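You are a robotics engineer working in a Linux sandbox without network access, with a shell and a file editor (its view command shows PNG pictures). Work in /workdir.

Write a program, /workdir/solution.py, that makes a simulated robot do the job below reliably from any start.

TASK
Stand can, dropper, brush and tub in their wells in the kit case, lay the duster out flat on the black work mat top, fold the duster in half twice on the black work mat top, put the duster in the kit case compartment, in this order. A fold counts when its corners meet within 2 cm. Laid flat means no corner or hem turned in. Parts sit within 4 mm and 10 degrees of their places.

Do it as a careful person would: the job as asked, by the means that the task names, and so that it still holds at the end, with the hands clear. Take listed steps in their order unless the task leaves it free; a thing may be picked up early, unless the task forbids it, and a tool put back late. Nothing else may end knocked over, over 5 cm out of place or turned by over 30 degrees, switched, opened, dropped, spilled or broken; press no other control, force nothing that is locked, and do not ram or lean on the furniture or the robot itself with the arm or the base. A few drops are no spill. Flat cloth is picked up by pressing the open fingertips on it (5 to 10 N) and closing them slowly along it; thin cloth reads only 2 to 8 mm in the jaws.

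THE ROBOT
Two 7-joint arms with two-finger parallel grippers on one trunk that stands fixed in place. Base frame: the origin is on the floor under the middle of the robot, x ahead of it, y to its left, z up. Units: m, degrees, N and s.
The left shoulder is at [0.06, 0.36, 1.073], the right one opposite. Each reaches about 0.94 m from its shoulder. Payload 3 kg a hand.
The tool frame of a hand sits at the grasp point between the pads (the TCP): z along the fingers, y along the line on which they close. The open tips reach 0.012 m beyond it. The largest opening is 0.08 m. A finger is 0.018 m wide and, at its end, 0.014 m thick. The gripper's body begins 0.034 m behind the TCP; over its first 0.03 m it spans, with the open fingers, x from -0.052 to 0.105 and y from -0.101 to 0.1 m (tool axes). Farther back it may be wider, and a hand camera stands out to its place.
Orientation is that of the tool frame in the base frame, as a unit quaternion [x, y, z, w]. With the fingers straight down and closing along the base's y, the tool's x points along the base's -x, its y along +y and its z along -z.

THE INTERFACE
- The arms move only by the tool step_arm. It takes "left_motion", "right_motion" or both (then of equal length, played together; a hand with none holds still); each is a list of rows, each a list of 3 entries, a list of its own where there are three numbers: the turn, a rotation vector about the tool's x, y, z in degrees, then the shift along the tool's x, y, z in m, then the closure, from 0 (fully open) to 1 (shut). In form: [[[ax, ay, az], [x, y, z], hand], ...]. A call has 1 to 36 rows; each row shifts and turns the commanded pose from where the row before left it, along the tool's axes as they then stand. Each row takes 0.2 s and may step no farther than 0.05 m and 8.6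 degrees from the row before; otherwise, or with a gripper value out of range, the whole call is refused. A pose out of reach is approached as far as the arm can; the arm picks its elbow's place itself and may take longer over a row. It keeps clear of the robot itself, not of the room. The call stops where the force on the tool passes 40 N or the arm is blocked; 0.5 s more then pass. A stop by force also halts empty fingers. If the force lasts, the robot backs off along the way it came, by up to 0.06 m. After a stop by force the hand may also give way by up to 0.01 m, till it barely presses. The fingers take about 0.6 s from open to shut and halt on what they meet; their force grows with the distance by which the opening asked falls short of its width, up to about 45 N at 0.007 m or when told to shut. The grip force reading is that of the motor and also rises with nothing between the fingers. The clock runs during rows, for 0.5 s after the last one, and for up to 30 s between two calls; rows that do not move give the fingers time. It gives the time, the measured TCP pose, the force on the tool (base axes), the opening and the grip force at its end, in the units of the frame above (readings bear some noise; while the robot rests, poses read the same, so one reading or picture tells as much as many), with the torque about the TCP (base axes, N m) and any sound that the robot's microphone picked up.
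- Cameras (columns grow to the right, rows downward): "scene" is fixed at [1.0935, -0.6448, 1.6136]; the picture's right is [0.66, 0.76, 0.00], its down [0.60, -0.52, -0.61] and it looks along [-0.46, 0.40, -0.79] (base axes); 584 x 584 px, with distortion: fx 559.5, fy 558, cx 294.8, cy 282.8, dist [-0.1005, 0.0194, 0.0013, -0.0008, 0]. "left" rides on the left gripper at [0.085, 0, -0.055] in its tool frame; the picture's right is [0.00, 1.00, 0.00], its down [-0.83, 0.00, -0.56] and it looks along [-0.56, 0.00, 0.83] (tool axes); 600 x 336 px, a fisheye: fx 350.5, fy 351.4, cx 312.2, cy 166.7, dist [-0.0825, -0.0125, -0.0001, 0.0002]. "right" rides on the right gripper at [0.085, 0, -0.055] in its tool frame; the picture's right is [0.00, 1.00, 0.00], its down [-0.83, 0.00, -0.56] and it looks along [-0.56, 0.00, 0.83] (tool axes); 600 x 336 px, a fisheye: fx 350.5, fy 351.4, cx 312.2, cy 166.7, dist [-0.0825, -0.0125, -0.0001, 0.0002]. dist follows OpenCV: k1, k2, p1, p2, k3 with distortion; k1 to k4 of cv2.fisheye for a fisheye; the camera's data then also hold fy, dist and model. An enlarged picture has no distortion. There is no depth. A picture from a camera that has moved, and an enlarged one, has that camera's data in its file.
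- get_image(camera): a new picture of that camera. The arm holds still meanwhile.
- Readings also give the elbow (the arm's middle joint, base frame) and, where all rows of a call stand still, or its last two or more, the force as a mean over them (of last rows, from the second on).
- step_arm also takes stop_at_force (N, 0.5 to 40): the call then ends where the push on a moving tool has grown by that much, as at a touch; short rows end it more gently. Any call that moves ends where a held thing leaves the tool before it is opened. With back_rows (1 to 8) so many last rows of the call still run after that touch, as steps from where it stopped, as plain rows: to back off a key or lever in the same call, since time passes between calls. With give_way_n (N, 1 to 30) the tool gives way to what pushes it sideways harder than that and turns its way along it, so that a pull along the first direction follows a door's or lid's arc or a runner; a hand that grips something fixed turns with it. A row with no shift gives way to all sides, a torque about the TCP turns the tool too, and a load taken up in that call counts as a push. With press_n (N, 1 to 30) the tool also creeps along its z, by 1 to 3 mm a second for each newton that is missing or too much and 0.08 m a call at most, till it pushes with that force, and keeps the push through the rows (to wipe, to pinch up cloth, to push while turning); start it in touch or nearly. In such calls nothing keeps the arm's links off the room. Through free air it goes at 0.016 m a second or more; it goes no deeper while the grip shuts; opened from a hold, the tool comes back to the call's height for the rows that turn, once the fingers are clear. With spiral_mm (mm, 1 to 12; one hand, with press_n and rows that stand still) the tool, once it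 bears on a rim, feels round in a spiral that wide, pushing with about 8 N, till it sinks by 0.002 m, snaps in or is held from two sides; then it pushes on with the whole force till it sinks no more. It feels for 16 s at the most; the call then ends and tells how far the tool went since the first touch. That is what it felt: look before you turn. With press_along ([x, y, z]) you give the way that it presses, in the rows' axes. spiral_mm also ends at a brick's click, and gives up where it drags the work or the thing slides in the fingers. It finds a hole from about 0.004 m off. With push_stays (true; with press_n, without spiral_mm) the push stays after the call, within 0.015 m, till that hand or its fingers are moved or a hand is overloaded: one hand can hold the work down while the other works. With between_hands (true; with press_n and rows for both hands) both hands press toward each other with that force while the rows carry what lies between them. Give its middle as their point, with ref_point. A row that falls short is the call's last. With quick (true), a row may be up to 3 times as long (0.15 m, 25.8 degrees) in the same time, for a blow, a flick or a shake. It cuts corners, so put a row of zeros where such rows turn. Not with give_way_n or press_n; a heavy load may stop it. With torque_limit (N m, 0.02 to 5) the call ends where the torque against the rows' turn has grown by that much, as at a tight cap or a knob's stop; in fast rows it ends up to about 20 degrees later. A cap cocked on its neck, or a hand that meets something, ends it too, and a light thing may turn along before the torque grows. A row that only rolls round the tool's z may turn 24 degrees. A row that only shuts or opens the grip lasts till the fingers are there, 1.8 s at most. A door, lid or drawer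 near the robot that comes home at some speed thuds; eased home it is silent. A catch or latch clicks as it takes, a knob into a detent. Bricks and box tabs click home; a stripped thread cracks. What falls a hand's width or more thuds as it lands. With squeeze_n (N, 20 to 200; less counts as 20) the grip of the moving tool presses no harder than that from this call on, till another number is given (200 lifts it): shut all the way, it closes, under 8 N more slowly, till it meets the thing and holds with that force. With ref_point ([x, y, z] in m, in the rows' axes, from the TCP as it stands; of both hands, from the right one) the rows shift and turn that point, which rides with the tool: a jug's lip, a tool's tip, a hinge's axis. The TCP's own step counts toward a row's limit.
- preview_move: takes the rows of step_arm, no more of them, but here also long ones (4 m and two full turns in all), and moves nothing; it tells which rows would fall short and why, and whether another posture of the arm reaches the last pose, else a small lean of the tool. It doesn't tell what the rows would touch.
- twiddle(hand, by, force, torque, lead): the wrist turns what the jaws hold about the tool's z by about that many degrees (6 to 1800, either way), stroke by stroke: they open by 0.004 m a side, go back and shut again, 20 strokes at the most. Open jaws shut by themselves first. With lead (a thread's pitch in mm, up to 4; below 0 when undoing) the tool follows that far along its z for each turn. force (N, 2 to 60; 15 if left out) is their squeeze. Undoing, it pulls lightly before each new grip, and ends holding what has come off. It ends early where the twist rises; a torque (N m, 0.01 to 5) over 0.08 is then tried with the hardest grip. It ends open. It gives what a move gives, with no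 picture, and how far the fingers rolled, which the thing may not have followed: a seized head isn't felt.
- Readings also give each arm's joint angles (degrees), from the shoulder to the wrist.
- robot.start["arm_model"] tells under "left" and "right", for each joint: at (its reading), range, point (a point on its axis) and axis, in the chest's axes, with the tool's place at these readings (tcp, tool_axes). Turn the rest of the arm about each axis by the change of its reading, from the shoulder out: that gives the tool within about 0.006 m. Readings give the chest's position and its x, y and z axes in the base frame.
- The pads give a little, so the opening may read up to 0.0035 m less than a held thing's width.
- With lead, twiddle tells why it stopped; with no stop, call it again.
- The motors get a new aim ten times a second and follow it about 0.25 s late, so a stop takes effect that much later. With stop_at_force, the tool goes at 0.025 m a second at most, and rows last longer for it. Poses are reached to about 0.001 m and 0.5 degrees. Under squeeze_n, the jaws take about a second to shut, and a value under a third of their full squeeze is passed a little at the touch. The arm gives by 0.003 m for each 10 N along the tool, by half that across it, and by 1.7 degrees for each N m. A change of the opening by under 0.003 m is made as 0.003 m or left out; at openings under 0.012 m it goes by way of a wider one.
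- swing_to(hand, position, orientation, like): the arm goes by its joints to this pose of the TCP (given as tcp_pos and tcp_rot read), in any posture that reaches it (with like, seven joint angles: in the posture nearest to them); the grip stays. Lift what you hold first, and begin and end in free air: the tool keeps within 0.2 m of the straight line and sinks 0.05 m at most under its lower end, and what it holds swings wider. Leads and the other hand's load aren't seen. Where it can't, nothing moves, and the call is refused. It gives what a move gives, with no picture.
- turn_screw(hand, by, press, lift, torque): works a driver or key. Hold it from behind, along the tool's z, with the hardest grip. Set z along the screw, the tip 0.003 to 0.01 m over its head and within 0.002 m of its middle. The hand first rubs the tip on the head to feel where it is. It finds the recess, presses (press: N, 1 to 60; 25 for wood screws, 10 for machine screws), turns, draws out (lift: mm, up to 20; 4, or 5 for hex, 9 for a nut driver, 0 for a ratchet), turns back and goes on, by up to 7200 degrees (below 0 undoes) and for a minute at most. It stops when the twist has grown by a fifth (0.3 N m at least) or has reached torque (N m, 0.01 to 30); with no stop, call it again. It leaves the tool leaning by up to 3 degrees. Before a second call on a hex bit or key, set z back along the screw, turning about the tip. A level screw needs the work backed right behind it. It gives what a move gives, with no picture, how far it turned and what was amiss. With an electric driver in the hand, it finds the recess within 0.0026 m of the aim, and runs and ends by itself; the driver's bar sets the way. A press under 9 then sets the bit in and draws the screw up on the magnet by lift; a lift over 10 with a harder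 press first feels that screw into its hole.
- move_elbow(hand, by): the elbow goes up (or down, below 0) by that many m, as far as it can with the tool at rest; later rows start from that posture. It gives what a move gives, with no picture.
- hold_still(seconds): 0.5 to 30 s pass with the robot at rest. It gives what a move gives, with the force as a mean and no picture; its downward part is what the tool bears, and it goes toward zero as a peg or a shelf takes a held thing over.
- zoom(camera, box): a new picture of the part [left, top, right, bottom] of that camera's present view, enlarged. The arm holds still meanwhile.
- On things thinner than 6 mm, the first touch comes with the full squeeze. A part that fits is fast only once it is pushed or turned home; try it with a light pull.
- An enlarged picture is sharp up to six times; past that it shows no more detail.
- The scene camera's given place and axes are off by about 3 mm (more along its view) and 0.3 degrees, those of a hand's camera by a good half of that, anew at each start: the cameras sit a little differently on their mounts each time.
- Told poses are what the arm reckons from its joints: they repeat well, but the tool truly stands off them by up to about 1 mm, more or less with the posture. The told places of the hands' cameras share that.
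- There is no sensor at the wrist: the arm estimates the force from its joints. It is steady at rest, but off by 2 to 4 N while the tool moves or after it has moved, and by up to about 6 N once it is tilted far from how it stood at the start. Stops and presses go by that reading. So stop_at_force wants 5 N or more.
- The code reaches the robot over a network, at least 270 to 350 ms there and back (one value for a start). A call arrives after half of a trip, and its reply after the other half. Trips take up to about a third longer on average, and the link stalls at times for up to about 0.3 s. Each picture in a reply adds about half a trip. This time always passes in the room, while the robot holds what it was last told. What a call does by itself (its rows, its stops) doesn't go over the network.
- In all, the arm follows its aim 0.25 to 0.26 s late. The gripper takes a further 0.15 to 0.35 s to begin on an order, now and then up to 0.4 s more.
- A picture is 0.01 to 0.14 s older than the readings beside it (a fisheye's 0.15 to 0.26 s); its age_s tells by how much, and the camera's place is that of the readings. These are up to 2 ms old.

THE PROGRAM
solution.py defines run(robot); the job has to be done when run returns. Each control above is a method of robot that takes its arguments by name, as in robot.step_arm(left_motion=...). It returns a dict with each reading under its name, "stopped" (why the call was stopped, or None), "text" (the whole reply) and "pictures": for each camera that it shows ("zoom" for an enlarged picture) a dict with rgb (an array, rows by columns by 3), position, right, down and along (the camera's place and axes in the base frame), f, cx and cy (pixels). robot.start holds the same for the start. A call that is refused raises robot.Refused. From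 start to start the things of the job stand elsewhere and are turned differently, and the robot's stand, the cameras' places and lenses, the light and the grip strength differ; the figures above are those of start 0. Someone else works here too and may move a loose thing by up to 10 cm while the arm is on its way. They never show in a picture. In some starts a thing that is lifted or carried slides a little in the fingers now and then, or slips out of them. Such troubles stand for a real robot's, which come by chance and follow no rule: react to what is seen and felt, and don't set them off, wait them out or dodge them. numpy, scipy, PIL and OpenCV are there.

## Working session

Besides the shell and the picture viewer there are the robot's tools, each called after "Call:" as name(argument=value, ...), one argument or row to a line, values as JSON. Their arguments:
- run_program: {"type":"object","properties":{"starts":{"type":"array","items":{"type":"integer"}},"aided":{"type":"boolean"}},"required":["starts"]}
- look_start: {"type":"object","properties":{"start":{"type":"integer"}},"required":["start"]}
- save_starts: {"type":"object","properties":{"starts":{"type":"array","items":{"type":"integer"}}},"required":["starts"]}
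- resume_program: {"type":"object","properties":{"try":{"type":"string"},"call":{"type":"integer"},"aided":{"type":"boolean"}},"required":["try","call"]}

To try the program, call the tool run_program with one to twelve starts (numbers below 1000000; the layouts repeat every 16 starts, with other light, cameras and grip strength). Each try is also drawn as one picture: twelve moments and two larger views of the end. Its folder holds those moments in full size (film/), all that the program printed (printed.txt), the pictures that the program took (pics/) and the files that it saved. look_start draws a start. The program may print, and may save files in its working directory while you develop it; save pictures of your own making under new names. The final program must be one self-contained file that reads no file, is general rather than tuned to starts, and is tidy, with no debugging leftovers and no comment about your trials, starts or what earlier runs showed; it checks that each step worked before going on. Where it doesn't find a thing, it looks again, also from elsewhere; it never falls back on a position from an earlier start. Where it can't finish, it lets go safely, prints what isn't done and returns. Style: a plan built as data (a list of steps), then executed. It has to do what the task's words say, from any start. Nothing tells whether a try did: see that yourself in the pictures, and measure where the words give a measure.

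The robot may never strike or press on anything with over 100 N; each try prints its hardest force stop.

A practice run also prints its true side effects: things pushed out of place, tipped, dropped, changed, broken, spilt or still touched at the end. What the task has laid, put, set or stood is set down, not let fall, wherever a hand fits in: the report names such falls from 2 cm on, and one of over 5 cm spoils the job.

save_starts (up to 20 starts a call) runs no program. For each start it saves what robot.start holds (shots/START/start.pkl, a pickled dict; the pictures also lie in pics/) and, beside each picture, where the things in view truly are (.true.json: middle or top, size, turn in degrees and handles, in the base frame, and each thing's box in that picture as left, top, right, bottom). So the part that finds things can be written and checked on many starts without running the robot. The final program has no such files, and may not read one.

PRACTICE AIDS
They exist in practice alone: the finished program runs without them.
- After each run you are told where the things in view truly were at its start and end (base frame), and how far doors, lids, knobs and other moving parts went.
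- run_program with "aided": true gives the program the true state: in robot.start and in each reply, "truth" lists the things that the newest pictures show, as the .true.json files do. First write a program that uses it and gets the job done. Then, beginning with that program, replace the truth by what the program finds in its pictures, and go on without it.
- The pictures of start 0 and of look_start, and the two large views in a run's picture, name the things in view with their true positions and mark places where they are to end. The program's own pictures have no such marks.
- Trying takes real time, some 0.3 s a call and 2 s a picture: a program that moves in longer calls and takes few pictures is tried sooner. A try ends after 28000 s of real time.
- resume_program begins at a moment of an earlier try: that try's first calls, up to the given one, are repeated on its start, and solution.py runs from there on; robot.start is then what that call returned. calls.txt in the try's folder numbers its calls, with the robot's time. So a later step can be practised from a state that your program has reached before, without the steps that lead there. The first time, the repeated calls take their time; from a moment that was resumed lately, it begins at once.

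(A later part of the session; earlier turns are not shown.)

View /tmp/m.png

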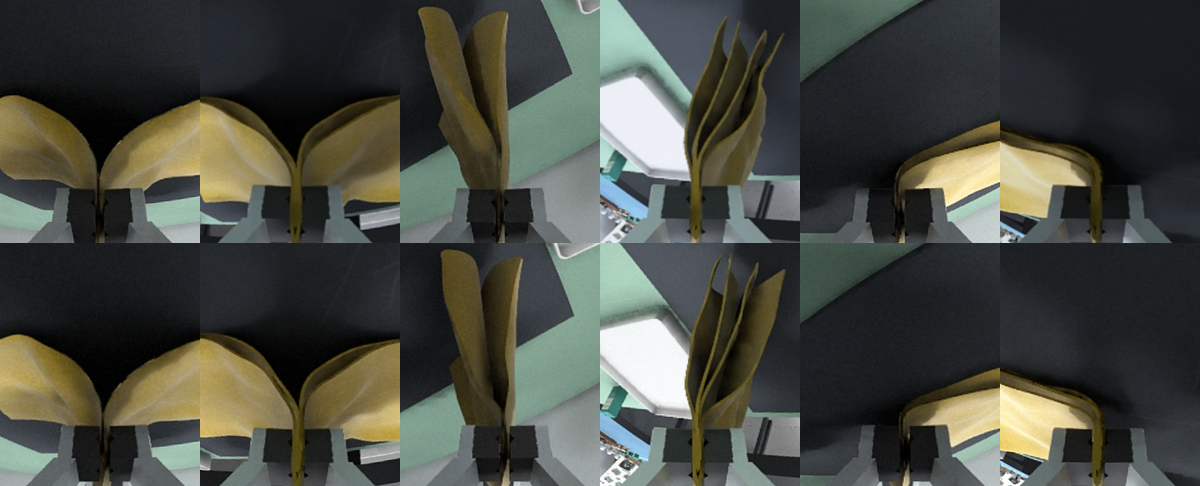

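```bash
cd /workdir; wc -l src/*.py; cat src/00_head.py src/30_arms.py
```

```text
   74 src/00_head.py
   70 src/10_view.py
  287 src/20_find.py
   60 src/25_outline.py
  214 src/30_arms.py
  411 src/40_parts.py
  184 src/50_cloth.py
  235 src/60_duster.py
   60 src/80_plan.py
 1595 total
"""Pack the cleaning kit: stand four parts in their wells, spread the duster, fold it twice and stow it."""
from collections import Counter
from collections.abc import Callable
from contextlib import suppress
from dataclasses import dataclass, replace
from functools import partial

import cv2
import numpy as np
from scipy import ndimage
from scipy.optimize import least_squares
from scipy.spatial import cKDTree
from scipy.spatial.transform import Rotation

UP = np.array([0.0, 0.0, 1.0])

# ---------------------------------------------------------------- what the things are like (m)

TABLE_Z = 0.740
MAT_Z = 0.742
MAT_SIDE = 0.34
BENCH = ((0.45, -0.85), (1.15, 0.45))       # the stretch of table within the arms' range

# The case's frame: origin in the middle of the row of wells, x away from the compartment.
CASE_FLOOR_Z, CASE_BLOCK_Z, CASE_RIM_Z = 0.744, 0.7695, 0.774
CASE_OUTLINE = ((-0.217, -0.103), (0.039, 0.103))
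CASE_BLOCK = ((-0.035, -0.099), (0.035, 0.099))
CASE_COMPARTMENT = ((-0.212, -0.099), (-0.036, 0.099))


@dataclass(frozen=True)
class Part:
    """A round part. Heights count from its foot."""
    name: str
    rings: tuple        # (height, radius) at each corner of its outline and each change of colour
    bands: tuple        # (from, to, colour)
    grip_height: float
    grip_width: float
    well_y: float
    well_radius: float

    @property
    def height(self):
        return self.rings[-1][0]

    @property
    def radius(self):
        return max(r for _, r in self.rings)

    def radius_at(self, height):
        return np.interp(height, *zip(*self.rings))


CAN = Part(
    "can", rings=((.002, .0179), (.0243, .0178), (.0588, .0178), (.0833, .0182), (.106, .0183), (.108, .0171)),
    bands=((.005, .021, "red"), (.027, .056, "label"), (.062, .104, "red")),
    grip_height=0.094, grip_width=0.037, well_y=0.0715, well_radius=0.0194)
DROPPER = Part(
    "dropper", rings=((.002, .0101), (.0129, .0100), (.031, .0101), (.043, .0102), (.046, .0102), (.0505, .0069),
                      (.0593, .007), (.0626, .0029), (.074, .0015)),
    bands=((.004, .011, "leaf"), (.015, .029, "label"), (.033, .041, "leaf"), (.045, .048, "label"),
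           (.053, .061, "leaf")),
    grip_height=0.050, grip_width=0.020, well_y=0.0265, well_radius=0.0114)
BRUSH = Part(
    "brush", rings=((0, .014), (.031, .0139), (.048, .0116), (.057, .0118), (.083, .0145), (.090, .010)),
    bands=((.004, .044, "wood"), (.061, .088, "black")),
    grip_height=0.079, grip_width=0.028, well_y=-0.0145, well_radius=0.0149)
TUB = Part(
    "tub", rings=((0, .0227), (.018, .0226), (.0458, .0227), (.065, .0235), (.0766, .0236)),
    bands=((.003, .015, "blue"), (.021, .043, "label"), (.049, .062, "blue"), (.067, .075, "label")),
    grip_height=0.066, grip_width=0.047, well_y=-0.0685, well_radius=0.0244)
PARTS = (CAN, DROPPER, BRUSH, TUB)




# ---------------------------------------------------------------- the arms

class Trouble(Exception):
    """A step did not go as planned."""


DOWN = Rotation.from_quat([0, 1, 0, 0])
FULL_OPENING = 0.08
SHOULDERS = {"left": np.array([0.06, 0.36, 1.073]), "right": np.array([0.06, -0.36, 1.073])}
LENS = np.array([0.085, 0.0, -0.055])       # a hand camera's place in the tool frame


@dataclass(frozen=True, eq=False)
class Pose:
    """A hand's pose. At yaw 0 the jaws close along y; `lean` tilts the fingers toward +x and +y (degrees)."""
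    at: np.ndarray
    yaw: float
    lean: tuple = (0.0, 0.0)
    opening: float = 0.0

    @property
    def turn(self):
        tilt = Rotation.from_rotvec(np.cross([*self.lean[:2], 0.0], UP), degrees=True)
        return tilt * Rotation.from_euler("z", self.yaw, degrees=True) * DOWN

    @property
    def pointing(self):
        return self.turn.apply(UP)

    def turned_to(self, turn):
        """This pose with another orientation, its yaw counted on from the present one."""
        pointing = turn.apply(UP)
        lean = unit(pointing[:2]) * np.degrees(np.arccos(np.clip(-pointing[2], -1, 1)))
        extra = (turn.inv() * replace(self, lean=lean).turn).as_rotvec(degrees=True)[2]
        return replace(self, yaw=self.yaw + extra, lean=lean)

    def tipped(self, old, new):
        """This pose turned the shortest way that takes one direction to another."""
        return self.turned_to(Rotation.align_vectors([new], [old])[0] * self.turn)

    def shifted(self, by):
        return replace(self, at=self.at + np.asarray(by, float))

    def raised_to(self, z):
        return replace(self, at=np.r_[self.at[:2], z])

    def opened(self, opening):
        return replace(self, opening=opening)

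    def toward(self, other, share):
        def mix(a, b):
            return np.add(a, share * np.subtract(b, a))
        return Pose(mix(self.at, other.at), mix(self.yaw, other.yaw), mix(self.lean[:2], other.lean[:2]),
                    mix(self.opening, other.opening))

    def degrees_to(self, other):
        return np.linalg.norm([other.yaw - self.yaw, *np.subtract(other.lean[:2], self.lean[:2])])


def looking_at(target, distance, yaw, lean=(0.0, 0.0), opening=FULL_OPENING):
    """The pose whose camera has a target at that distance, in the part of its picture free of the fingers."""
    pose = Pose(np.asarray(target, float), yaw, lean, opening)
    sight = np.array([-np.sin(np.radians(28)), 0.0, np.cos(np.radians(28))])
    return pose.shifted(-pose.turn.apply(LENS + distance * sight))


def reach_left(hand, pose):
    """How much farther the arm could stretch at a pose."""
    pointing = pose.pointing
    to_shoulder = SHOULDERS[hand] - (pose.at - 0.207 * pointing)
    along = to_shoulder @ pointing
    return 0.708 - np.hypot(along, np.linalg.norm(to_shoulder - along * pointing) - 0.088)


class Arms:
    """Moves the hands through poses and keeps their last readings."""

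    def __init__(self, robot):
        self.robot = robot
        self.pose = {hand: Pose(np.zeros(3), 0.0, opening=robot.start[hand + "_width"]) for hand in SHOULDERS}
        self.read(robot.start)

    def read(self, reply):
        self.reply = reply
        for hand, pose in self.pose.items():
            pose = pose.turned_to(Rotation.from_quat(reply[hand + "_tcp_rot"]))
            self.pose[hand] = replace(pose, at=np.array(reply[hand + "_tcp_pos"], float))

    def width(self, hand):
        return self.reply[hand + "_width"]

    def rows(self, hand, poses):
        rows = []
        for a, b in zip([self.pose[hand], *poses], poses):
            back = a.turn.inv()
            rows.append([(back * b.turn).as_rotvec(degrees=True).tolist(), back.apply(b.at - a.at).tolist(),
                         float(np.clip(1 - b.opening / FULL_OPENING, 0, 1))])
        return rows

    def between(self, ways, step, degrees):
        """Fill in poses so that no row is longer than `step` or turns more than `degrees`."""
        filled = {hand: [self.pose[hand]] for hand in ways}
        for goals in zip(*ways.values()):
            legs = [(poses[-1], goal) for poses, goal in zip(filled.values(), goals)]
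            count = int(max(max(np.linalg.norm(b.at - a.at) / step, a.degrees_to(b) / degrees) for a, b in legs)) + 1
            for poses, (a, b) in zip(filled.values(), legs):
                poses += [a.toward(b, (k + 1) / count) for k in range(count)]
        return {hand: poses[1:] for hand, poses in filled.items()}

    def play(self, ways, step=0.04, **options):
        """Lead each hand through its list of poses; tells why the motion was stopped, if it was."""
        filled = self.between(ways, step, 7.5)
        for first in range(0, len(next(iter(filled.values()))), 36):
            batch = {hand: poses[first:first + 36] for hand, poses in filled.items()}
            reply = self.robot.step_arm(**{hand + "_motion": self.rows(hand, poses) for hand, poses in batch.items()},
                                        **options)
            self.pose.update({hand: poses[-1] for hand, poses in batch.items()})
            self.read(reply)
            if reply["stopped"]:
                return reply["stopped"]
            for hand, poses in batch.items():
                if "press_n" not in options and np.linalg.norm(self.pose[hand].at - poses[-1].at) > 0.014:
                    return f"the {hand} arm fell short"
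        return None

    def move(self, ways, step=0.04, **options):
        """As `play`, where nothing should stop the hands."""
        stopped = self.play(ways, step, **options)
        if stopped:
            raise Trouble(stopped)

    def unwind(self, hand):
        """Bring an arm whose shoulder has wound up back to a plain posture. The hand must be high, in free air."""
        joints, pose = self.reply[hand + "_joint angles"], self.pose[hand]
        if max(abs(joints[0]), abs(joints[2])) > 55:
            with suppress(self.robot.Refused):
                self.read(self.robot.swing_to(hand=hand, position=pose.at.tolist(), orientation=pose.turn.as_quat().tolist(),
                                              like=[0, 0, 0, 120, 0, 60, float(pose.yaw)]))

    def can_follow(self, hand, poses):
        rows = self.rows(hand, self.between({hand: poses}, 1.0, 45)[hand])
        return not any("fall short" in key for key in self.robot.preview_move(**{hand + "_motion": rows}))


class Eyes:
    """Takes pictures, with each camera's seat as far as it is known."""

    def __init__(self, robot, arms):
        self.robot, self.arms = robot, arms
        self.first = robot.start["pictures"]
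        self.first_pose = dict(arms.pose)
        self.mount = {camera: None for camera in self.first}

    def look(self, camera):
        return View(self.robot.get_image(camera=camera)["pictures"][camera], self.mount[camera])

    def lens(self, camera):
        """The camera as it stands now, without a new picture."""
        picture = dict(self.first[camera])
        if camera in SHOULDERS:
            then, now = self.first_pose[camera], self.arms.pose[camera]
            turn = now.turn * then.turn.inv()
            picture.update({axis: turn.apply(picture[axis]) for axis in ("right", "down", "along")},
                           position=now.at + turn.apply(picture["position"] - then.at))
        return View(picture)

    def zoom(self, camera, target, radius):
        """An enlarged picture of what lies within a radius of a target."""
        lens = self.lens(camera)
        size = np.array(lens.rgb.shape[1::-1])
        half = min(lens.focal[0] * radius / np.linalg.norm(target - lens.origin), size.min() / 2)
        middle = np.clip(lens.project(target), half, size - half)
        box = [int(v) for v in (*(middle - half), *(middle + half))]
        return View(self.robot.zoom(camera=camera, box=box)["pictures"]["zoom"], self.mount[camera])


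# ---------------------------------------------------------------- keeping clear

def hand_boxes(opening):
    """The hand, with the space between its jaws, as boxes (low corner, high corner) in the tool frame."""
    boxes = [((-.022, -.102, -.060), (.022, .102, -.034)), ((-.032, -.102, -.126), (.032, .102, -.060)),
             ((-.052, -.022, -.110), (0.0, .022, -.050)), ((.073, -.016, -.090), (.114, .016, -.046)),
             ((.030, -.012, -.110), (.090, .012, -.070)), ((-.050, -.050, -.250), (.050, .050, -.110))]
    for back, front, thickness in ((-.005, .012, .016), (-.020, -.005, .021), (-.034, -.020, .026)):
        outer = opening / 2 + thickness
        boxes.append(((-.0105, -outer, back), (.0105, outer, front)))
    return np.array(boxes)


def clearance(pose, points):
    """The gap between the hand and the nearest of the points, or the table."""
    boxes, turn = hand_boxes(pose.opening), pose.turn.as_matrix()
    middles, halves = boxes.mean(1), (boxes[:, 1] - boxes[:, 0]) / 2
    gap = pose.at[2] + (middles @ turn[2] - halves @ np.abs(turn[2])).min() - MAT_Z
    local = (points[np.linalg.norm(points - pose.at, axis=1) < 0.2] - pose.at) @ turn
    outside = np.abs(local[:, None] - middles) - halves
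    return (np.linalg.norm(np.maximum(outside, 0), axis=-1) + np.minimum(outside.max(-1), 0)).min(initial=gap)


def part_skin(part, foot, axis=UP):
    """Points all over a part."""
    across = unit(np.cross(axis, [0.3, 0.5, 0.8]))
    spokes = Rotation.from_rotvec(np.outer(np.arange(0, 360, 30), axis), degrees=True).apply(across)
    heights = np.linspace(0, part.height, 11)[:, None, None]
    return np.r_[(foot + heights * axis + part.radius_at(heights) * spokes).reshape(-1, 3), [foot + part.height * axis]]


def case_skin(case):
    """Points all over the rim of the case and its block of wells."""
    cells = grid(CASE_OUTLINE[0], np.add(CASE_OUTLINE[1], 0.003), 0.00645, 0).reshape(-1, 3)[:, :2]
    rim, block = cells[~within(cells, CASE_OUTLINE, 0.005)], cells[within(cells, CASE_BLOCK)][::2]
    return np.r_[case.to_base(*rim.T, CASE_RIM_Z), case.to_base(*block.T, CASE_BLOCK_Z)]
```

```bash
cd /workdir; cat src/50_cloth.py src/80_plan.py
```

```text
# ---------------------------------------------------------------- handling cloth

GAP = 0.04              # the width of cloth that a pinch gathers
TOUCH_Z = 0.7575        # the TCP's height with the fingertips on cloth that lies on the mat
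YAWS = {"left": (-250, 90), "right": (-130, 200)}
LEEWAY = 60             # the degrees by which a hand may lean to reach farther
NOWHERE = dict.fromkeys(SHOULDERS, np.zeros(3))


def in_reach(hand, pose, leeway=LEEWAY):
    """The pose leaned away from the shoulder, about its fingertips, till the arm reaches it."""
    tips = pose.at + 0.012 * pose.pointing
    away = unit((tips - SHOULDERS[hand])[:2])
    for extra in range(0, leeway + 1, 2):
        leaned = replace(pose, lean=np.add(pose.lean[:2], extra * away))
        leaned = replace(leaned, at=tips - 0.012 * leaned.pointing)
        if reach_left(hand, leaned) >= 0.012:
            break
    return leaned


def drawn_in(way, leeway=LEEWAY):
    """A list of {hand: pose}, moved toward the robot as far as the arms need."""
    for by in np.arange(0, 0.08, 0.004):
        moved = [{hand: pose.shifted(by * heading(160)) for hand, pose in poses.items()} for poses in way]
        if min(reach_left(hand, in_reach(hand, pose, leeway)) for poses in moved for hand, pose in poses.items()) >= 0.006:
            break
    return moved


def nip(hand, point, across, yaw, gap=GAP, lean=(0.0, 0.0), z=TOUCH_Z, leeway=LEEWAY):
    """The pose with the open fingertips on the cloth round a point, closing along a heading, at about that yaw."""
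    yaw = min((y for y in across + 90 + 180 * np.arange(-4, 4) if YAWS[hand][0] < y < YAWS[hand][1]),
              key=lambda y: abs(y - yaw))
    pose = Pose(np.r_[point[:2], z - 0.012], yaw, lean, gap)
    pose = in_reach(hand, pose.shifted(-0.012 * pose.pointing), leeway)
    return pose.shifted(0.009 * abs(pose.turn.as_matrix()[2, 0]) * UP)


def steep_drape(length, drag):
    """Stations (how far before its end, how far above) of a way that sets hanging cloth down on its lower edge."""
    arc = ((length + 0.014, length + 0.022), (length + 0.012, length), (0.62 * length + 0.004, 0.7 * length),
           (0.27 * length + 0.004, 0.37 * length), (0, 0.08 * length), (-drag, 0))
    return [(back + drag, up) for back, up in arc]


def trailing_drape(length):
    """Stations of a way that first trails the lower edges over the mat, so that none of several layers tucks in."""
    return [(length + 0.075, length + 0.02), (length + 0.04, length - 0.022), (length - 0.01, length - 0.022),
            (0.52 * length, 0.5 * length), (0.012, 0.08 * length), (0, 0)]


class Hands:
    """Pinches, drapes and lets go of cloth with one hand or both."""

    def __init__(self, arms):
        self.arms = arms
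        self.nips = {}          # how each hand was to be set on the cloth
        self.outward = NOWHERE  # the side of the finger that slid, where only one did
        self.held = {}          # the pose at which each hand pinched
        self.leeway = LEEWAY

    def go(self, poses, step=0.025):
        """Lead the hands through a list of {hand: pose}."""
        self.arms.move({hand: [in_reach(hand, at[hand], self.leeway) for at in poses] for hand in poses[0]}, step)

    def hover(self, nips):
        """Bring the open hands over their nips, each from its own side."""
        now, middle = self.arms.pose, np.mean([pose.at for pose in nips.values()], 0)
        apart = {hand: pose.raised_to(TRAVEL_Z).shifted(0.04 * unit(pose.at - middle)) for hand, pose in nips.items()}
        self.go([{hand: now[hand].raised_to(max(now[hand].at[2], TRAVEL_Z)) for hand in nips},
                 {hand: in_reach(hand, pose) for hand, pose in apart.items()},
                 {hand: pose.shifted(0.06 * UP) for hand, pose in nips.items()},
                 {hand: pose.shifted(0.022 * UP) for hand, pose in nips.items()}], step=0.045)

    def press(self, ways, force):
        """Follow poses with the fingertips pressed down."""
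        self.arms.play(ways, press_n=force, press_along=self.arms.pose[min(ways)].turn.inv().apply(-UP).tolist())

    def touch(self, nips, leeway=LEEWAY):
        """Set the fingertips down on the cloth; returns the poses reached."""
        self.leeway = leeway
        self.hover(nips)
        self.arms.play({hand: [pose] for hand, pose in nips.items()}, step=0.006, stop_at_force=7)
        return {hand: self.arms.pose[hand].opened(pose.opening) for hand, pose in nips.items()}

    def rise(self, hands):
        self.arms.play({hand: [self.arms.pose[hand].shifted(rise * UP) for rise in (0.02, 0.1)] for hand in hands})

    def tug(self, nips, ways):
        """Draw the cloth over the mat under the shut fingertips."""
        self.press({hand: [pose.shifted(ways[hand] * share) for share in (0, 0, 0, 0, *np.linspace(0.125, 1, 8))]
                    for hand, pose in self.touch(nips).items()}, 4)
        self.rise(nips)

    def pinch(self, nips, outward=NOWHERE, thinnest=0.001, thickest=FULL_OPENING, leeway=LEEWAY):
        """Press the fingertips on the cloth and close them slowly; with `outward`, only the outer finger slides."""
        arms = self.arms
        self.held, self.nips, self.outward = self.touch(nips, leeway), nips, outward
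        steps = int(max(pose.opening - 0.008 for pose in nips.values()) / 0.0045)
        self.press({hand: [pose.opened(w).shifted(outward[hand] * (w - pose.opening) / 2)
                           for w in [pose.opening] * 4 + [*np.linspace(pose.opening, 0.008, steps + 1)[1:], 0, 0, 0]]
                    for hand, pose in self.held.items()}, 7)
        for _ in range(4):
            ways = {hand: way for hand in nips if (way := self.regrip(hand, thickest))}
            if ways:
                arms.play(ways)
        self.held = {hand: arms.pose[hand].opened(0) for hand in nips}
        for hand in nips:
            if not thinnest < arms.width(hand) <= thickest:
                raise Trouble(f"the {hand} hand has pinched {1000 * arms.width(hand):.1f} mm of cloth")

    def regrip(self, hand, thickest):
        """The poses that grip anew where the jaws have halted on a bunch and so hold loosely; else none."""
        pose, width = self.arms.pose[hand], self.arms.width(hand)
        if width > thickest:
            eased = pose.raised_to(self.nips[hand].at[2] + 0.003)
            return [eased.opened(w) for w in (0.016, 0.016, 0.016, 0.011, 0.006, 0, 0, 0)]
        if self.arms.reply[hand + "_gripper_force"] < 11:
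            return [pose.opened(w) for w in [max(width + 0.002, 0.005)] * 3 + [0] * 5]
        return []

    def grip_anew(self, hand):
        """Ease the jaws round cloth that rests on the mat, and shut them again."""
        self.arms.move({hand: [self.arms.pose[hand].opened(w) for w in [0.009] * 3 + [0] * 4]})

    def holds(self, hand):
        return self.arms.width(hand) > 0.001

    def check_hold(self):
        for hand in self.held:
            if not self.holds(hand):
                raise Trouble(f"the duster is not in the {hand} hand")

    def middle(self):
        return np.mean([pose.at for pose in self.held.values()], 0)

    def placed(self, point, z, turn=0.0, lean=np.zeros(3)):
        """The holding hands, as far apart as they pinched, with their middle at a point and a height."""
        about = Rotation.from_euler("z", turn, degrees=True)
        return {hand: Pose(np.r_[point[:2], z] + about.apply((pose.at - self.middle()) * [1, 1, 0]), pose.yaw + turn,
                           (about.apply([*pose.lean[:2], 0]) + lean)[:2]) for hand, pose in self.held.items()}

    def carry(self, poses, step=0.025):
        self.go(poses, step)
        self.check_hold()

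    def lift(self, *rises):
        start = self.middle()
        self.carry([self.placed(start, start[2] + rise) for rise in rises])

    def drape(self, stations, end, toward, turn, trail=0.0, step=0.018):
        """Lay hanging cloth down along a direction, with the fingers trailing by some degrees, up to an end point."""
        way = drawn_in([self.placed(end - toward * back, end[2] + up, turn, -trail * toward) for back, up in stations],
                       self.leeway)
        self.carry(way[:1])
        self.carry(way[1:], step)

    def release(self, outward=np.zeros(3), opening=0.03, sweep=0.0):
        """Open and rise; with `outward`, only the outer finger moves, and then the inner one sweeps the loop over."""
        ways = {}
        for hand in self.held:
            way = [self.arms.pose[hand].opened(w).shifted(outward * w / 2)
                   for w in opening * np.array([0.25, 0.5, 0.75, 1, 1, 1])]
            ways[hand] = way + [way[-1].shifted(share * sweep * outward + rise * UP)
                                for share, rise in ((0.5, 0.006), (1, 0.012), (1, 0.03), (1, 0.1))]
        self.held = {}
        self.arms.play(ways)

    def unpinch(self, outward):
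        """Let go by undoing the pinch: the fingertips stroke the gathered cloth flat."""
        arms, nips = self.arms, {hand: self.nips[hand] for hand in self.held}
        arms.play({hand: [arms.pose[hand].shifted(-0.008 * outward[hand]).raised_to(pose.at[2])]
                   for hand, pose in nips.items()}, step=0.005)
        ways = {}
        for hand, pose in nips.items():
            widest = pose.opening + (0.012 if outward[hand].any() else 0.003)
            ways[hand] = [arms.pose[hand].opened(w).shifted(outward[hand] * w / 2)
                          for w in [0, 0, 0, *np.linspace(0.008, widest, 10), widest]]
        self.press(ways, 4 if any(outward[hand].any() for hand in nips) else 6)
        self.held = {}
        self.rise(nips)


# ---------------------------------------------------------------- the plan

@dataclass(frozen=True, eq=False)
class Step:
    name: str
    act: Callable           # does the step and looks at the outcome
    done: Callable          # tells, from what was last seen, whether the step is done
    recover: Callable       # makes things safe after the step has failed
    tries: int


def plan(bench):
    parts, duster = Parts(bench), Duster(bench)

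    def stow_and_look_over():
        duster.stow()
        parts.check_wells()

    return [
        Step("find the mat and the case", bench.get_bearings, bench.has_bearings, bench.clear_hands, 3),
        *(Step(f"stand the {part.name} in its well", partial(parts.stand, part), partial(parts.is_seated, part),
               partial(parts.recover, part), 8) for part in PARTS),
        *(Step(name, act, partial(duster.has_got_to, stage), duster.recover, tries) for name, act, stage, tries in (
            ("open the duster out on the mat", duster.open_out, OPEN, 8),
            ("lay the duster flat", duster.lay_flat, FLAT, 8),
            ("fold the duster once", duster.fold_once, STRIP, 4),
            ("fold the duster again", duster.fold_again, SQUARE, 4),
            ("put the duster in the compartment", stow_and_look_over, STOWED, 4)))]


def execute(steps, mishaps):
    """Do the first step that is not done, again and again, till none is left or one has had all its tries."""
    tried, failed = Counter(), None
    while step := failed or next((step for step in steps if not step.done()), None):
        try:
            if failed:
                failed = None
                step.recover()
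            elif tried[step] < step.tries:
                step.act()
                if not step.done():
                    raise Trouble("it does not look right")
                tried[step] += 1
            else:
                return
        except mishaps as mishap:
            print(f"{step.name}: {mishap}")
            tried[step] += 1
            failed = step if tried[step] <= step.tries else None


def run(robot):
    bench = Bench(robot)
    steps = plan(bench)
    execute(steps, (Trouble, robot.Refused))
    bench.clear_hands()
    undone = [step.name for step in steps if not step.done()]
    print("not done: " + "; ".join(undone) if undone else "all done")
```

```bash
cd /workdir; cat src/60_duster.py
```

```text
# ---------------------------------------------------------------- spreading, folding and stowing the duster

RUMPLED, OPEN, FLAT, STRIP, SQUARE, STOWED = range(6)               # how far the duster has got
ASIDE = Pose(np.array([0.52, 0.25, 1.04]), -90.0, opening=GAP)      # where the left hand waits
FOLD_HEADING = 160      # the first fold is laid down this way, so that both hands reach the second
STRIP_GAP = 0.06        # a pinch of two layers gathers this much
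WHOLE, HALF = (0.255, 0.28), (0.108, 0.156)                         # the lengths of a spread and of a folded side


class Duster:
    """Spreads the duster on the mat, folds it and stows it."""

    def __init__(self, bench):
        self.bench, self.arms, self.eyes = bench, bench.arms, bench.eyes
        self.hands = Hands(bench.arms)
        self.outline = None
        self.stage = RUMPLED
        self.misses = 0         # pinches that failed since the duster last got on

    def has_got_to(self, stage):
        return self.stage >= stage

    def on_mat(self, x, y, z):
        """A point counted from the mat's middle, along the base's axes."""
        return np.r_[self.bench.mat.origin + [x, y], z]

    def lies_on_mat(self, points):
        return np.abs(self.bench.mat.from_base(points)).max() < MAT_SIDE / 2

    def looks(self, stage):
        """Whether the outline last seen fits a stage."""
        outline = self.outline
        if stage == STOWED:
            return within(self.bench.case.from_base(outline.rim), CASE_COMPARTMENT, -0.004).all()
        if stage == SQUARE:
            return outline.share < 0.31
        if stage == STRIP:
            return 0.46 < outline.share < 0.56 and outline.has_sides(HALF, (0.24, 0.29))
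        if stage == FLAT:
            return (outline.share > 0.97 and outline.has_sides(WHOLE, WHOLE) and outline.bluntest_corner() < 109
                    and self.lies_on_mat(outline.rim))
        return stage == RUMPLED or outline.share > 0.66 and self.lies_on_mat(outline.middle)

    def look(self, around, radius=0.2):
        """Look down on a place; tells whether the duster is there, all of it in view."""
        now = self.arms.pose
        above = {hand: pose.raised_to(max(pose.at[2], TRAVEL_Z)) for hand, pose in now.items()}
        aside = ASIDE.shifted([0, max(around[1] + 0.1, 0), 0])
        self.arms.move({"left": [above["left"], above["left"].toward(aside, 0.25), aside],
                        "right": [above["right"], above["right"],
                                  looking_at(around - [0.04, 0, 0], 2.5 * radius, 0, opening=GAP)]}, step=0.048)
        for hand in SHOULDERS:
            self.arms.unwind(hand)
        view = self.eyes.zoom("right", around, radius)
        self.outline = find_duster(view, around, 1.3 * radius)
        return self.outline is not None and view.shows(self.outline.rim, border=4).all()

    def find(self, around=None):
        """Get the duster's outline where it is thought to be; else wherever a view of the whole bench shows it."""
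        if around is not None and self.look(around):
            return
        for view in self.bench.overviews():
            rough = self.outline or find_duster(view, np.r_[np.mean(BENCH, 0), CLOTH_Z], 0.7, 0.003)
            if rough and (self.look(rough.middle) or self.outline and self.look(self.outline.middle, 0.24)):
                return
            self.outline = None
        raise Trouble("the duster is not to be seen")

    def judge(self, aim, around=None):
        """Look at the duster, on the mat unless told otherwise, and note how far it has got, up to an aim."""
        self.find(self.on_mat(0, 0, MAT_Z) if around is None else around)
        stage = next(filter(self.looks, range(aim, -1, -1)))
        self.stage, self.misses = stage, self.misses * (stage <= self.stage)

    def lift_from_dish(self):
        """Pinch the two near corners, clear of the dish's walls, and lift them till the duster hangs spread."""
        corners = self.outline.corners()
        forward = bearing(corners[2] + corners[3] - corners[0] - corners[1])
        ahead, left = heading(forward), heading(forward + 90)
        depth = (self.outline.rim @ ahead).min() + 0.034 + 0.003 * self.misses
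        self.hands.pinch({hand: nip(hand, corner + ahead * (depth - corner @ ahead) + inset * left, forward, yaw, gap,
                                    (0, 12), 0.762)
                          for hand, corner, inset, yaw, gap in (("left", corners[0], -0.012, -90, 0.026),
                                                                ("right", corners[1], 0.017, 90, 0.035))})
        start = self.hands.middle()
        self.hands.carry([self.hands.placed(start + 0.01 * ahead, start[2] + 0.06)], step=0.02)
        self.hands.held = {hand: Pose(start + [0, side * 0.116, 0], -90 * side) for hand, side in zip(SHOULDERS, (1, -1))}
        self.hands.carry([self.hands.placed(start - [0, 0.05, 0], 1.02)], step=0.035)

    def take_near_corners(self):
        """Pinch the near corners, close to their side edges. Returns the heading faced and how deep the pinches are."""
        corners = self.outline.corners()
        forward = bearing(corners[0] - corners[1]) - 90
        ahead, left = heading(forward), heading(forward + 90)
        nips = {}
        for hand, corner, side in zip(SHOULDERS, corners, (1, -1)):
            edge = (self.outline.beside(corner, -40 * side) - corner) @ left
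            point = corner + ahead * (0.010 + 0.004 * min(self.misses, 3) + GAP / 2) + left * (edge - side * 0.013)
            nips[hand] = nip(hand, point, forward, -side * 110)
        self.hands.pinch(nips, dict.fromkeys(SHOULDERS, -ahead))
        return forward, (self.hands.middle() - corners[:2].mean(0)) @ ahead

    def lay_away(self, turn=0.0):
        """Drape the hanging duster away from the robot, so that its free edge lies flat on the near side."""
        stations = ((-0.16, 1.03, 0), (-0.15, 0.995, 0), (-0.06, 0.91, 10), (0.02, 0.845, 20), (0.07, 0.795, 25))
        way = drawn_in([self.hands.placed(self.on_mat(x, 0.01, 0), z, turn, lean * heading(0)) for x, z, lean in stations])
        self.hands.carry(way[:1], step=0.035)
        self.hands.carry(way[1:])
        self.hands.release(opening=GAP)

    def open_out(self):
        """Lift the duster by its near corners, so that the rest falls open, and lay it on the mat."""
        self.find(self.outline and self.outline.middle)
        if self.bench.mat.from_base(self.outline.middle)[1] > MAT_SIDE / 2:
            self.lift_from_dish()
            self.lay_away()
        else:
            forward, _ = self.take_near_corners()
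            self.hands.lift(0.04, DUSTER_SIDE)
            self.lay_away(-forward)
        self.judge(OPEN)

    def pull_taut(self):
        """Draw the near corners back and apart, till the sides and the near edge have no slack."""
        corners = self.outline.corners()
        left = unit(corners[0] - corners[1])
        apart = np.clip(DUSTER_SIDE - np.linalg.norm(corners[0] - corners[1]), 0, 0.04) / 2 + 0.002
        back = np.cross(UP, left)
        nips, ways = {}, {}
        for hand, near, far, side in zip(SHOULDERS, corners, corners[::-1], (1, -1)):
            nips[hand] = nip(hand, near - 0.012 * back - 0.012 * side * left, bearing(back), -90 * side, 0)
            ways[hand] = back * (np.clip(DUSTER_SIDE - np.linalg.norm(near - far), 0, 0.03) + 0.008) + side * apart * left
        self.hands.tug(nips, ways)

    def lay_flat(self):
        """Take the near corners, drape the duster toward the robot and pull it taut."""
        forward, inset = self.take_near_corners()
        length, toward = DUSTER_SIDE - inset, heading(180)
        self.hands.lift(0.04, length + 0.03)
        self.hands.drape(steep_drape(length, 0.008), self.on_mat(inset - 0.133, 0.012, 0.768), toward, -forward, step=0.022)
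        self.hands.unpinch(dict.fromkeys(SHOULDERS, toward))
        self.judge(OPEN)
        for _ in range(2):
            if self.stage < FLAT and self.outline.share > 0.88:
                self.pull_taut()
                self.judge(FLAT)
        if self.stage < FLAT:
            self.stage = RUMPLED        # the far corners fall open when it is lifted next, the near ones the time after

    def fold_once(self):
        """Pinch both ends of the middle line, lift it till the halves hang together, and drape them."""
        corners = self.outline.corners()
        left, right = (corners[0] + corners[3]) / 2, (corners[1] + corners[2]) / 2
        line = bearing(left - right)
        self.hands.pinch({hand: nip(hand, end + 0.002 * heading(line - 90) - side * 0.02 * heading(line), line + 90, -90 * side)
                          for hand, end, side in zip(SHOULDERS, (left, right), (1, -1))})
        length, toward = (DUSTER_SIDE - GAP) / 2, heading(FOLD_HEADING)
        self.hands.lift(0.04, length + 0.03)
        self.hands.drape(steep_drape(length, 0.012), self.on_mat(-0.045, 0.012, 0.761) + toward * (length - DUSTER_SIDE / 4),
                         toward, FOLD_HEADING - 90 - line, trail=12)
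        self.hands.release(toward)
        self.judge(STRIP)

    def bulges(self, toward):
        """Whether the lowest layer has caught on the right hand's front finger, and so loops out ahead of it."""
        pose, view = self.arms.pose["right"], self.eyes.look("right")
        ahead = 0.006 * np.sign(pose.turn.inv().apply(toward)[1])
        below_finger = pose.at + pose.turn.apply([(0.009, ahead, z) for z in np.arange(0.012, 0.03, 0.001)])
        return view.sample(below_finger, colour_map(view, "yellow")).mean() > 0.08

    def fold_again(self):
        """Fold the strip as the sheet was folded: the left hand at its closed edge, the right at the open one."""
        corners = self.outline.corners(FOLD_HEADING + 180)
        closed, opened = corners[:2].mean(0), corners[2:].mean(0)
        toward = unit(corners[2] - corners[3])
        across = np.cross(toward, UP)

        def leaning(hand, point, lean):
            return nip(hand, point, bearing(toward), bearing(across) - 90 - 90 * np.sign(lean), STRIP_GAP,
                       -lean * across[:2], TOUCH_Z + 0.001, leeway=0)

        for spare in range(12, -1, -2):     # the hands lean apart, to keep clear of each other, as far as the reach allows
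            right = leaning("right", opened + 0.013 * across, -10 - spare)
            if reach_left("right", right) >= 0.012:
                break
        self.hands.pinch({"left": leaning("left", closed - 0.010 * across, 24), "right": right}, thickest=0.0055, leeway=spare)
        length, turn = (DUSTER_SIDE - STRIP_GAP) / 2 + 0.005, -10
        toward = heading(bearing(toward) + turn)
        drape = partial(self.hands.drape, end=self.on_mat(-0.06, -0.09, 0.765), toward=toward, turn=turn, trail=20)
        self.hands.lift(0.04, length + 0.03)
        drape(trailing_drape(length))
        for _ in range(2):
            if not self.bulges(toward):
                break
            self.hands.grip_anew("right")
            drape([(0.04, 0.6 * length), (0.1, length + 0.03), *trailing_drape(length)])
        self.hands.release(toward, 0.04, 0.015)
        self.judge(SQUARE)

    def stow(self):
        """Take the folded duster by its last fold and draw it, its front well clear of the wall, into the compartment."""
        case, rim, middle = self.bench.case, self.outline.rim, self.outline.middle
        corners = self.outline.corners(FOLD_HEADING - 90)
        out, along = heading(bearing(corners[0] - corners[1]) + 90), heading(case.yaw - 90)
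        edge = middle + out * ((rim - middle) @ out)[np.abs(np.cross(rim - middle, out)[:, 2]) < 0.012].max()
        gap = 0.029 + 0.004 * self.misses       # a wider pinch would draw the upper half over the lower
        self.hands.pinch({"right": nip("right", edge - 0.009 * out, bearing(out), -30, gap, -8 * out[:2], TOUCH_Z + 0.002)},
                         {"right": out}, thinnest=0.0036)
        turn = (bearing(along) - bearing(out) + 180) % 360 - 180
        x, wall = np.mean(CASE_COMPARTMENT, 0)[0] + 0.004, CASE_OUTLINE[1][1]
        stations = ((0.11, 0.785, 0), (0.07, 0.815, -8), (0.035, 0.835, -12), (-0.02, 0.835, -12), (-0.08, 0.815, -8),
                    (-0.125, 0.785, 0), (-0.158, 0.765, 8))
        self.hands.carry([self.hands.placed(self.hands.middle() + 0.02 * out, 0.775)]
                         + [self.hands.placed(case.to_base(x, wall + y, 0), z, turn, lean * along) for y, z, lean in stations],
                         step=0.011)
        self.hands.release(opening=0.022)
        self.judge(STOWED, case.to_base(x, 0, MAT_Z))

    def recover(self):
        """After a mishap: lay down what the hands still hold, and look how the duster lies."""
        arms, hands = self.arms, self.hands
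        arms.read(arms.robot.hold_still(seconds=0.5))
        self.misses += 1
        height = max((arms.pose[hand].at[2] for hand in hands.held), default=0)
        if height > 0.82:
            hands.held = {hand: arms.pose[hand].opened(0) for hand in hands.held if hands.holds(hand)}
            if hands.held:
                self.lay_away()
        elif height > 0.775:
            hands.release()
        elif hands.held:
            hands.unpinch(hands.outward)
        self.judge(self.stage, self.outline and self.outline.middle)
```

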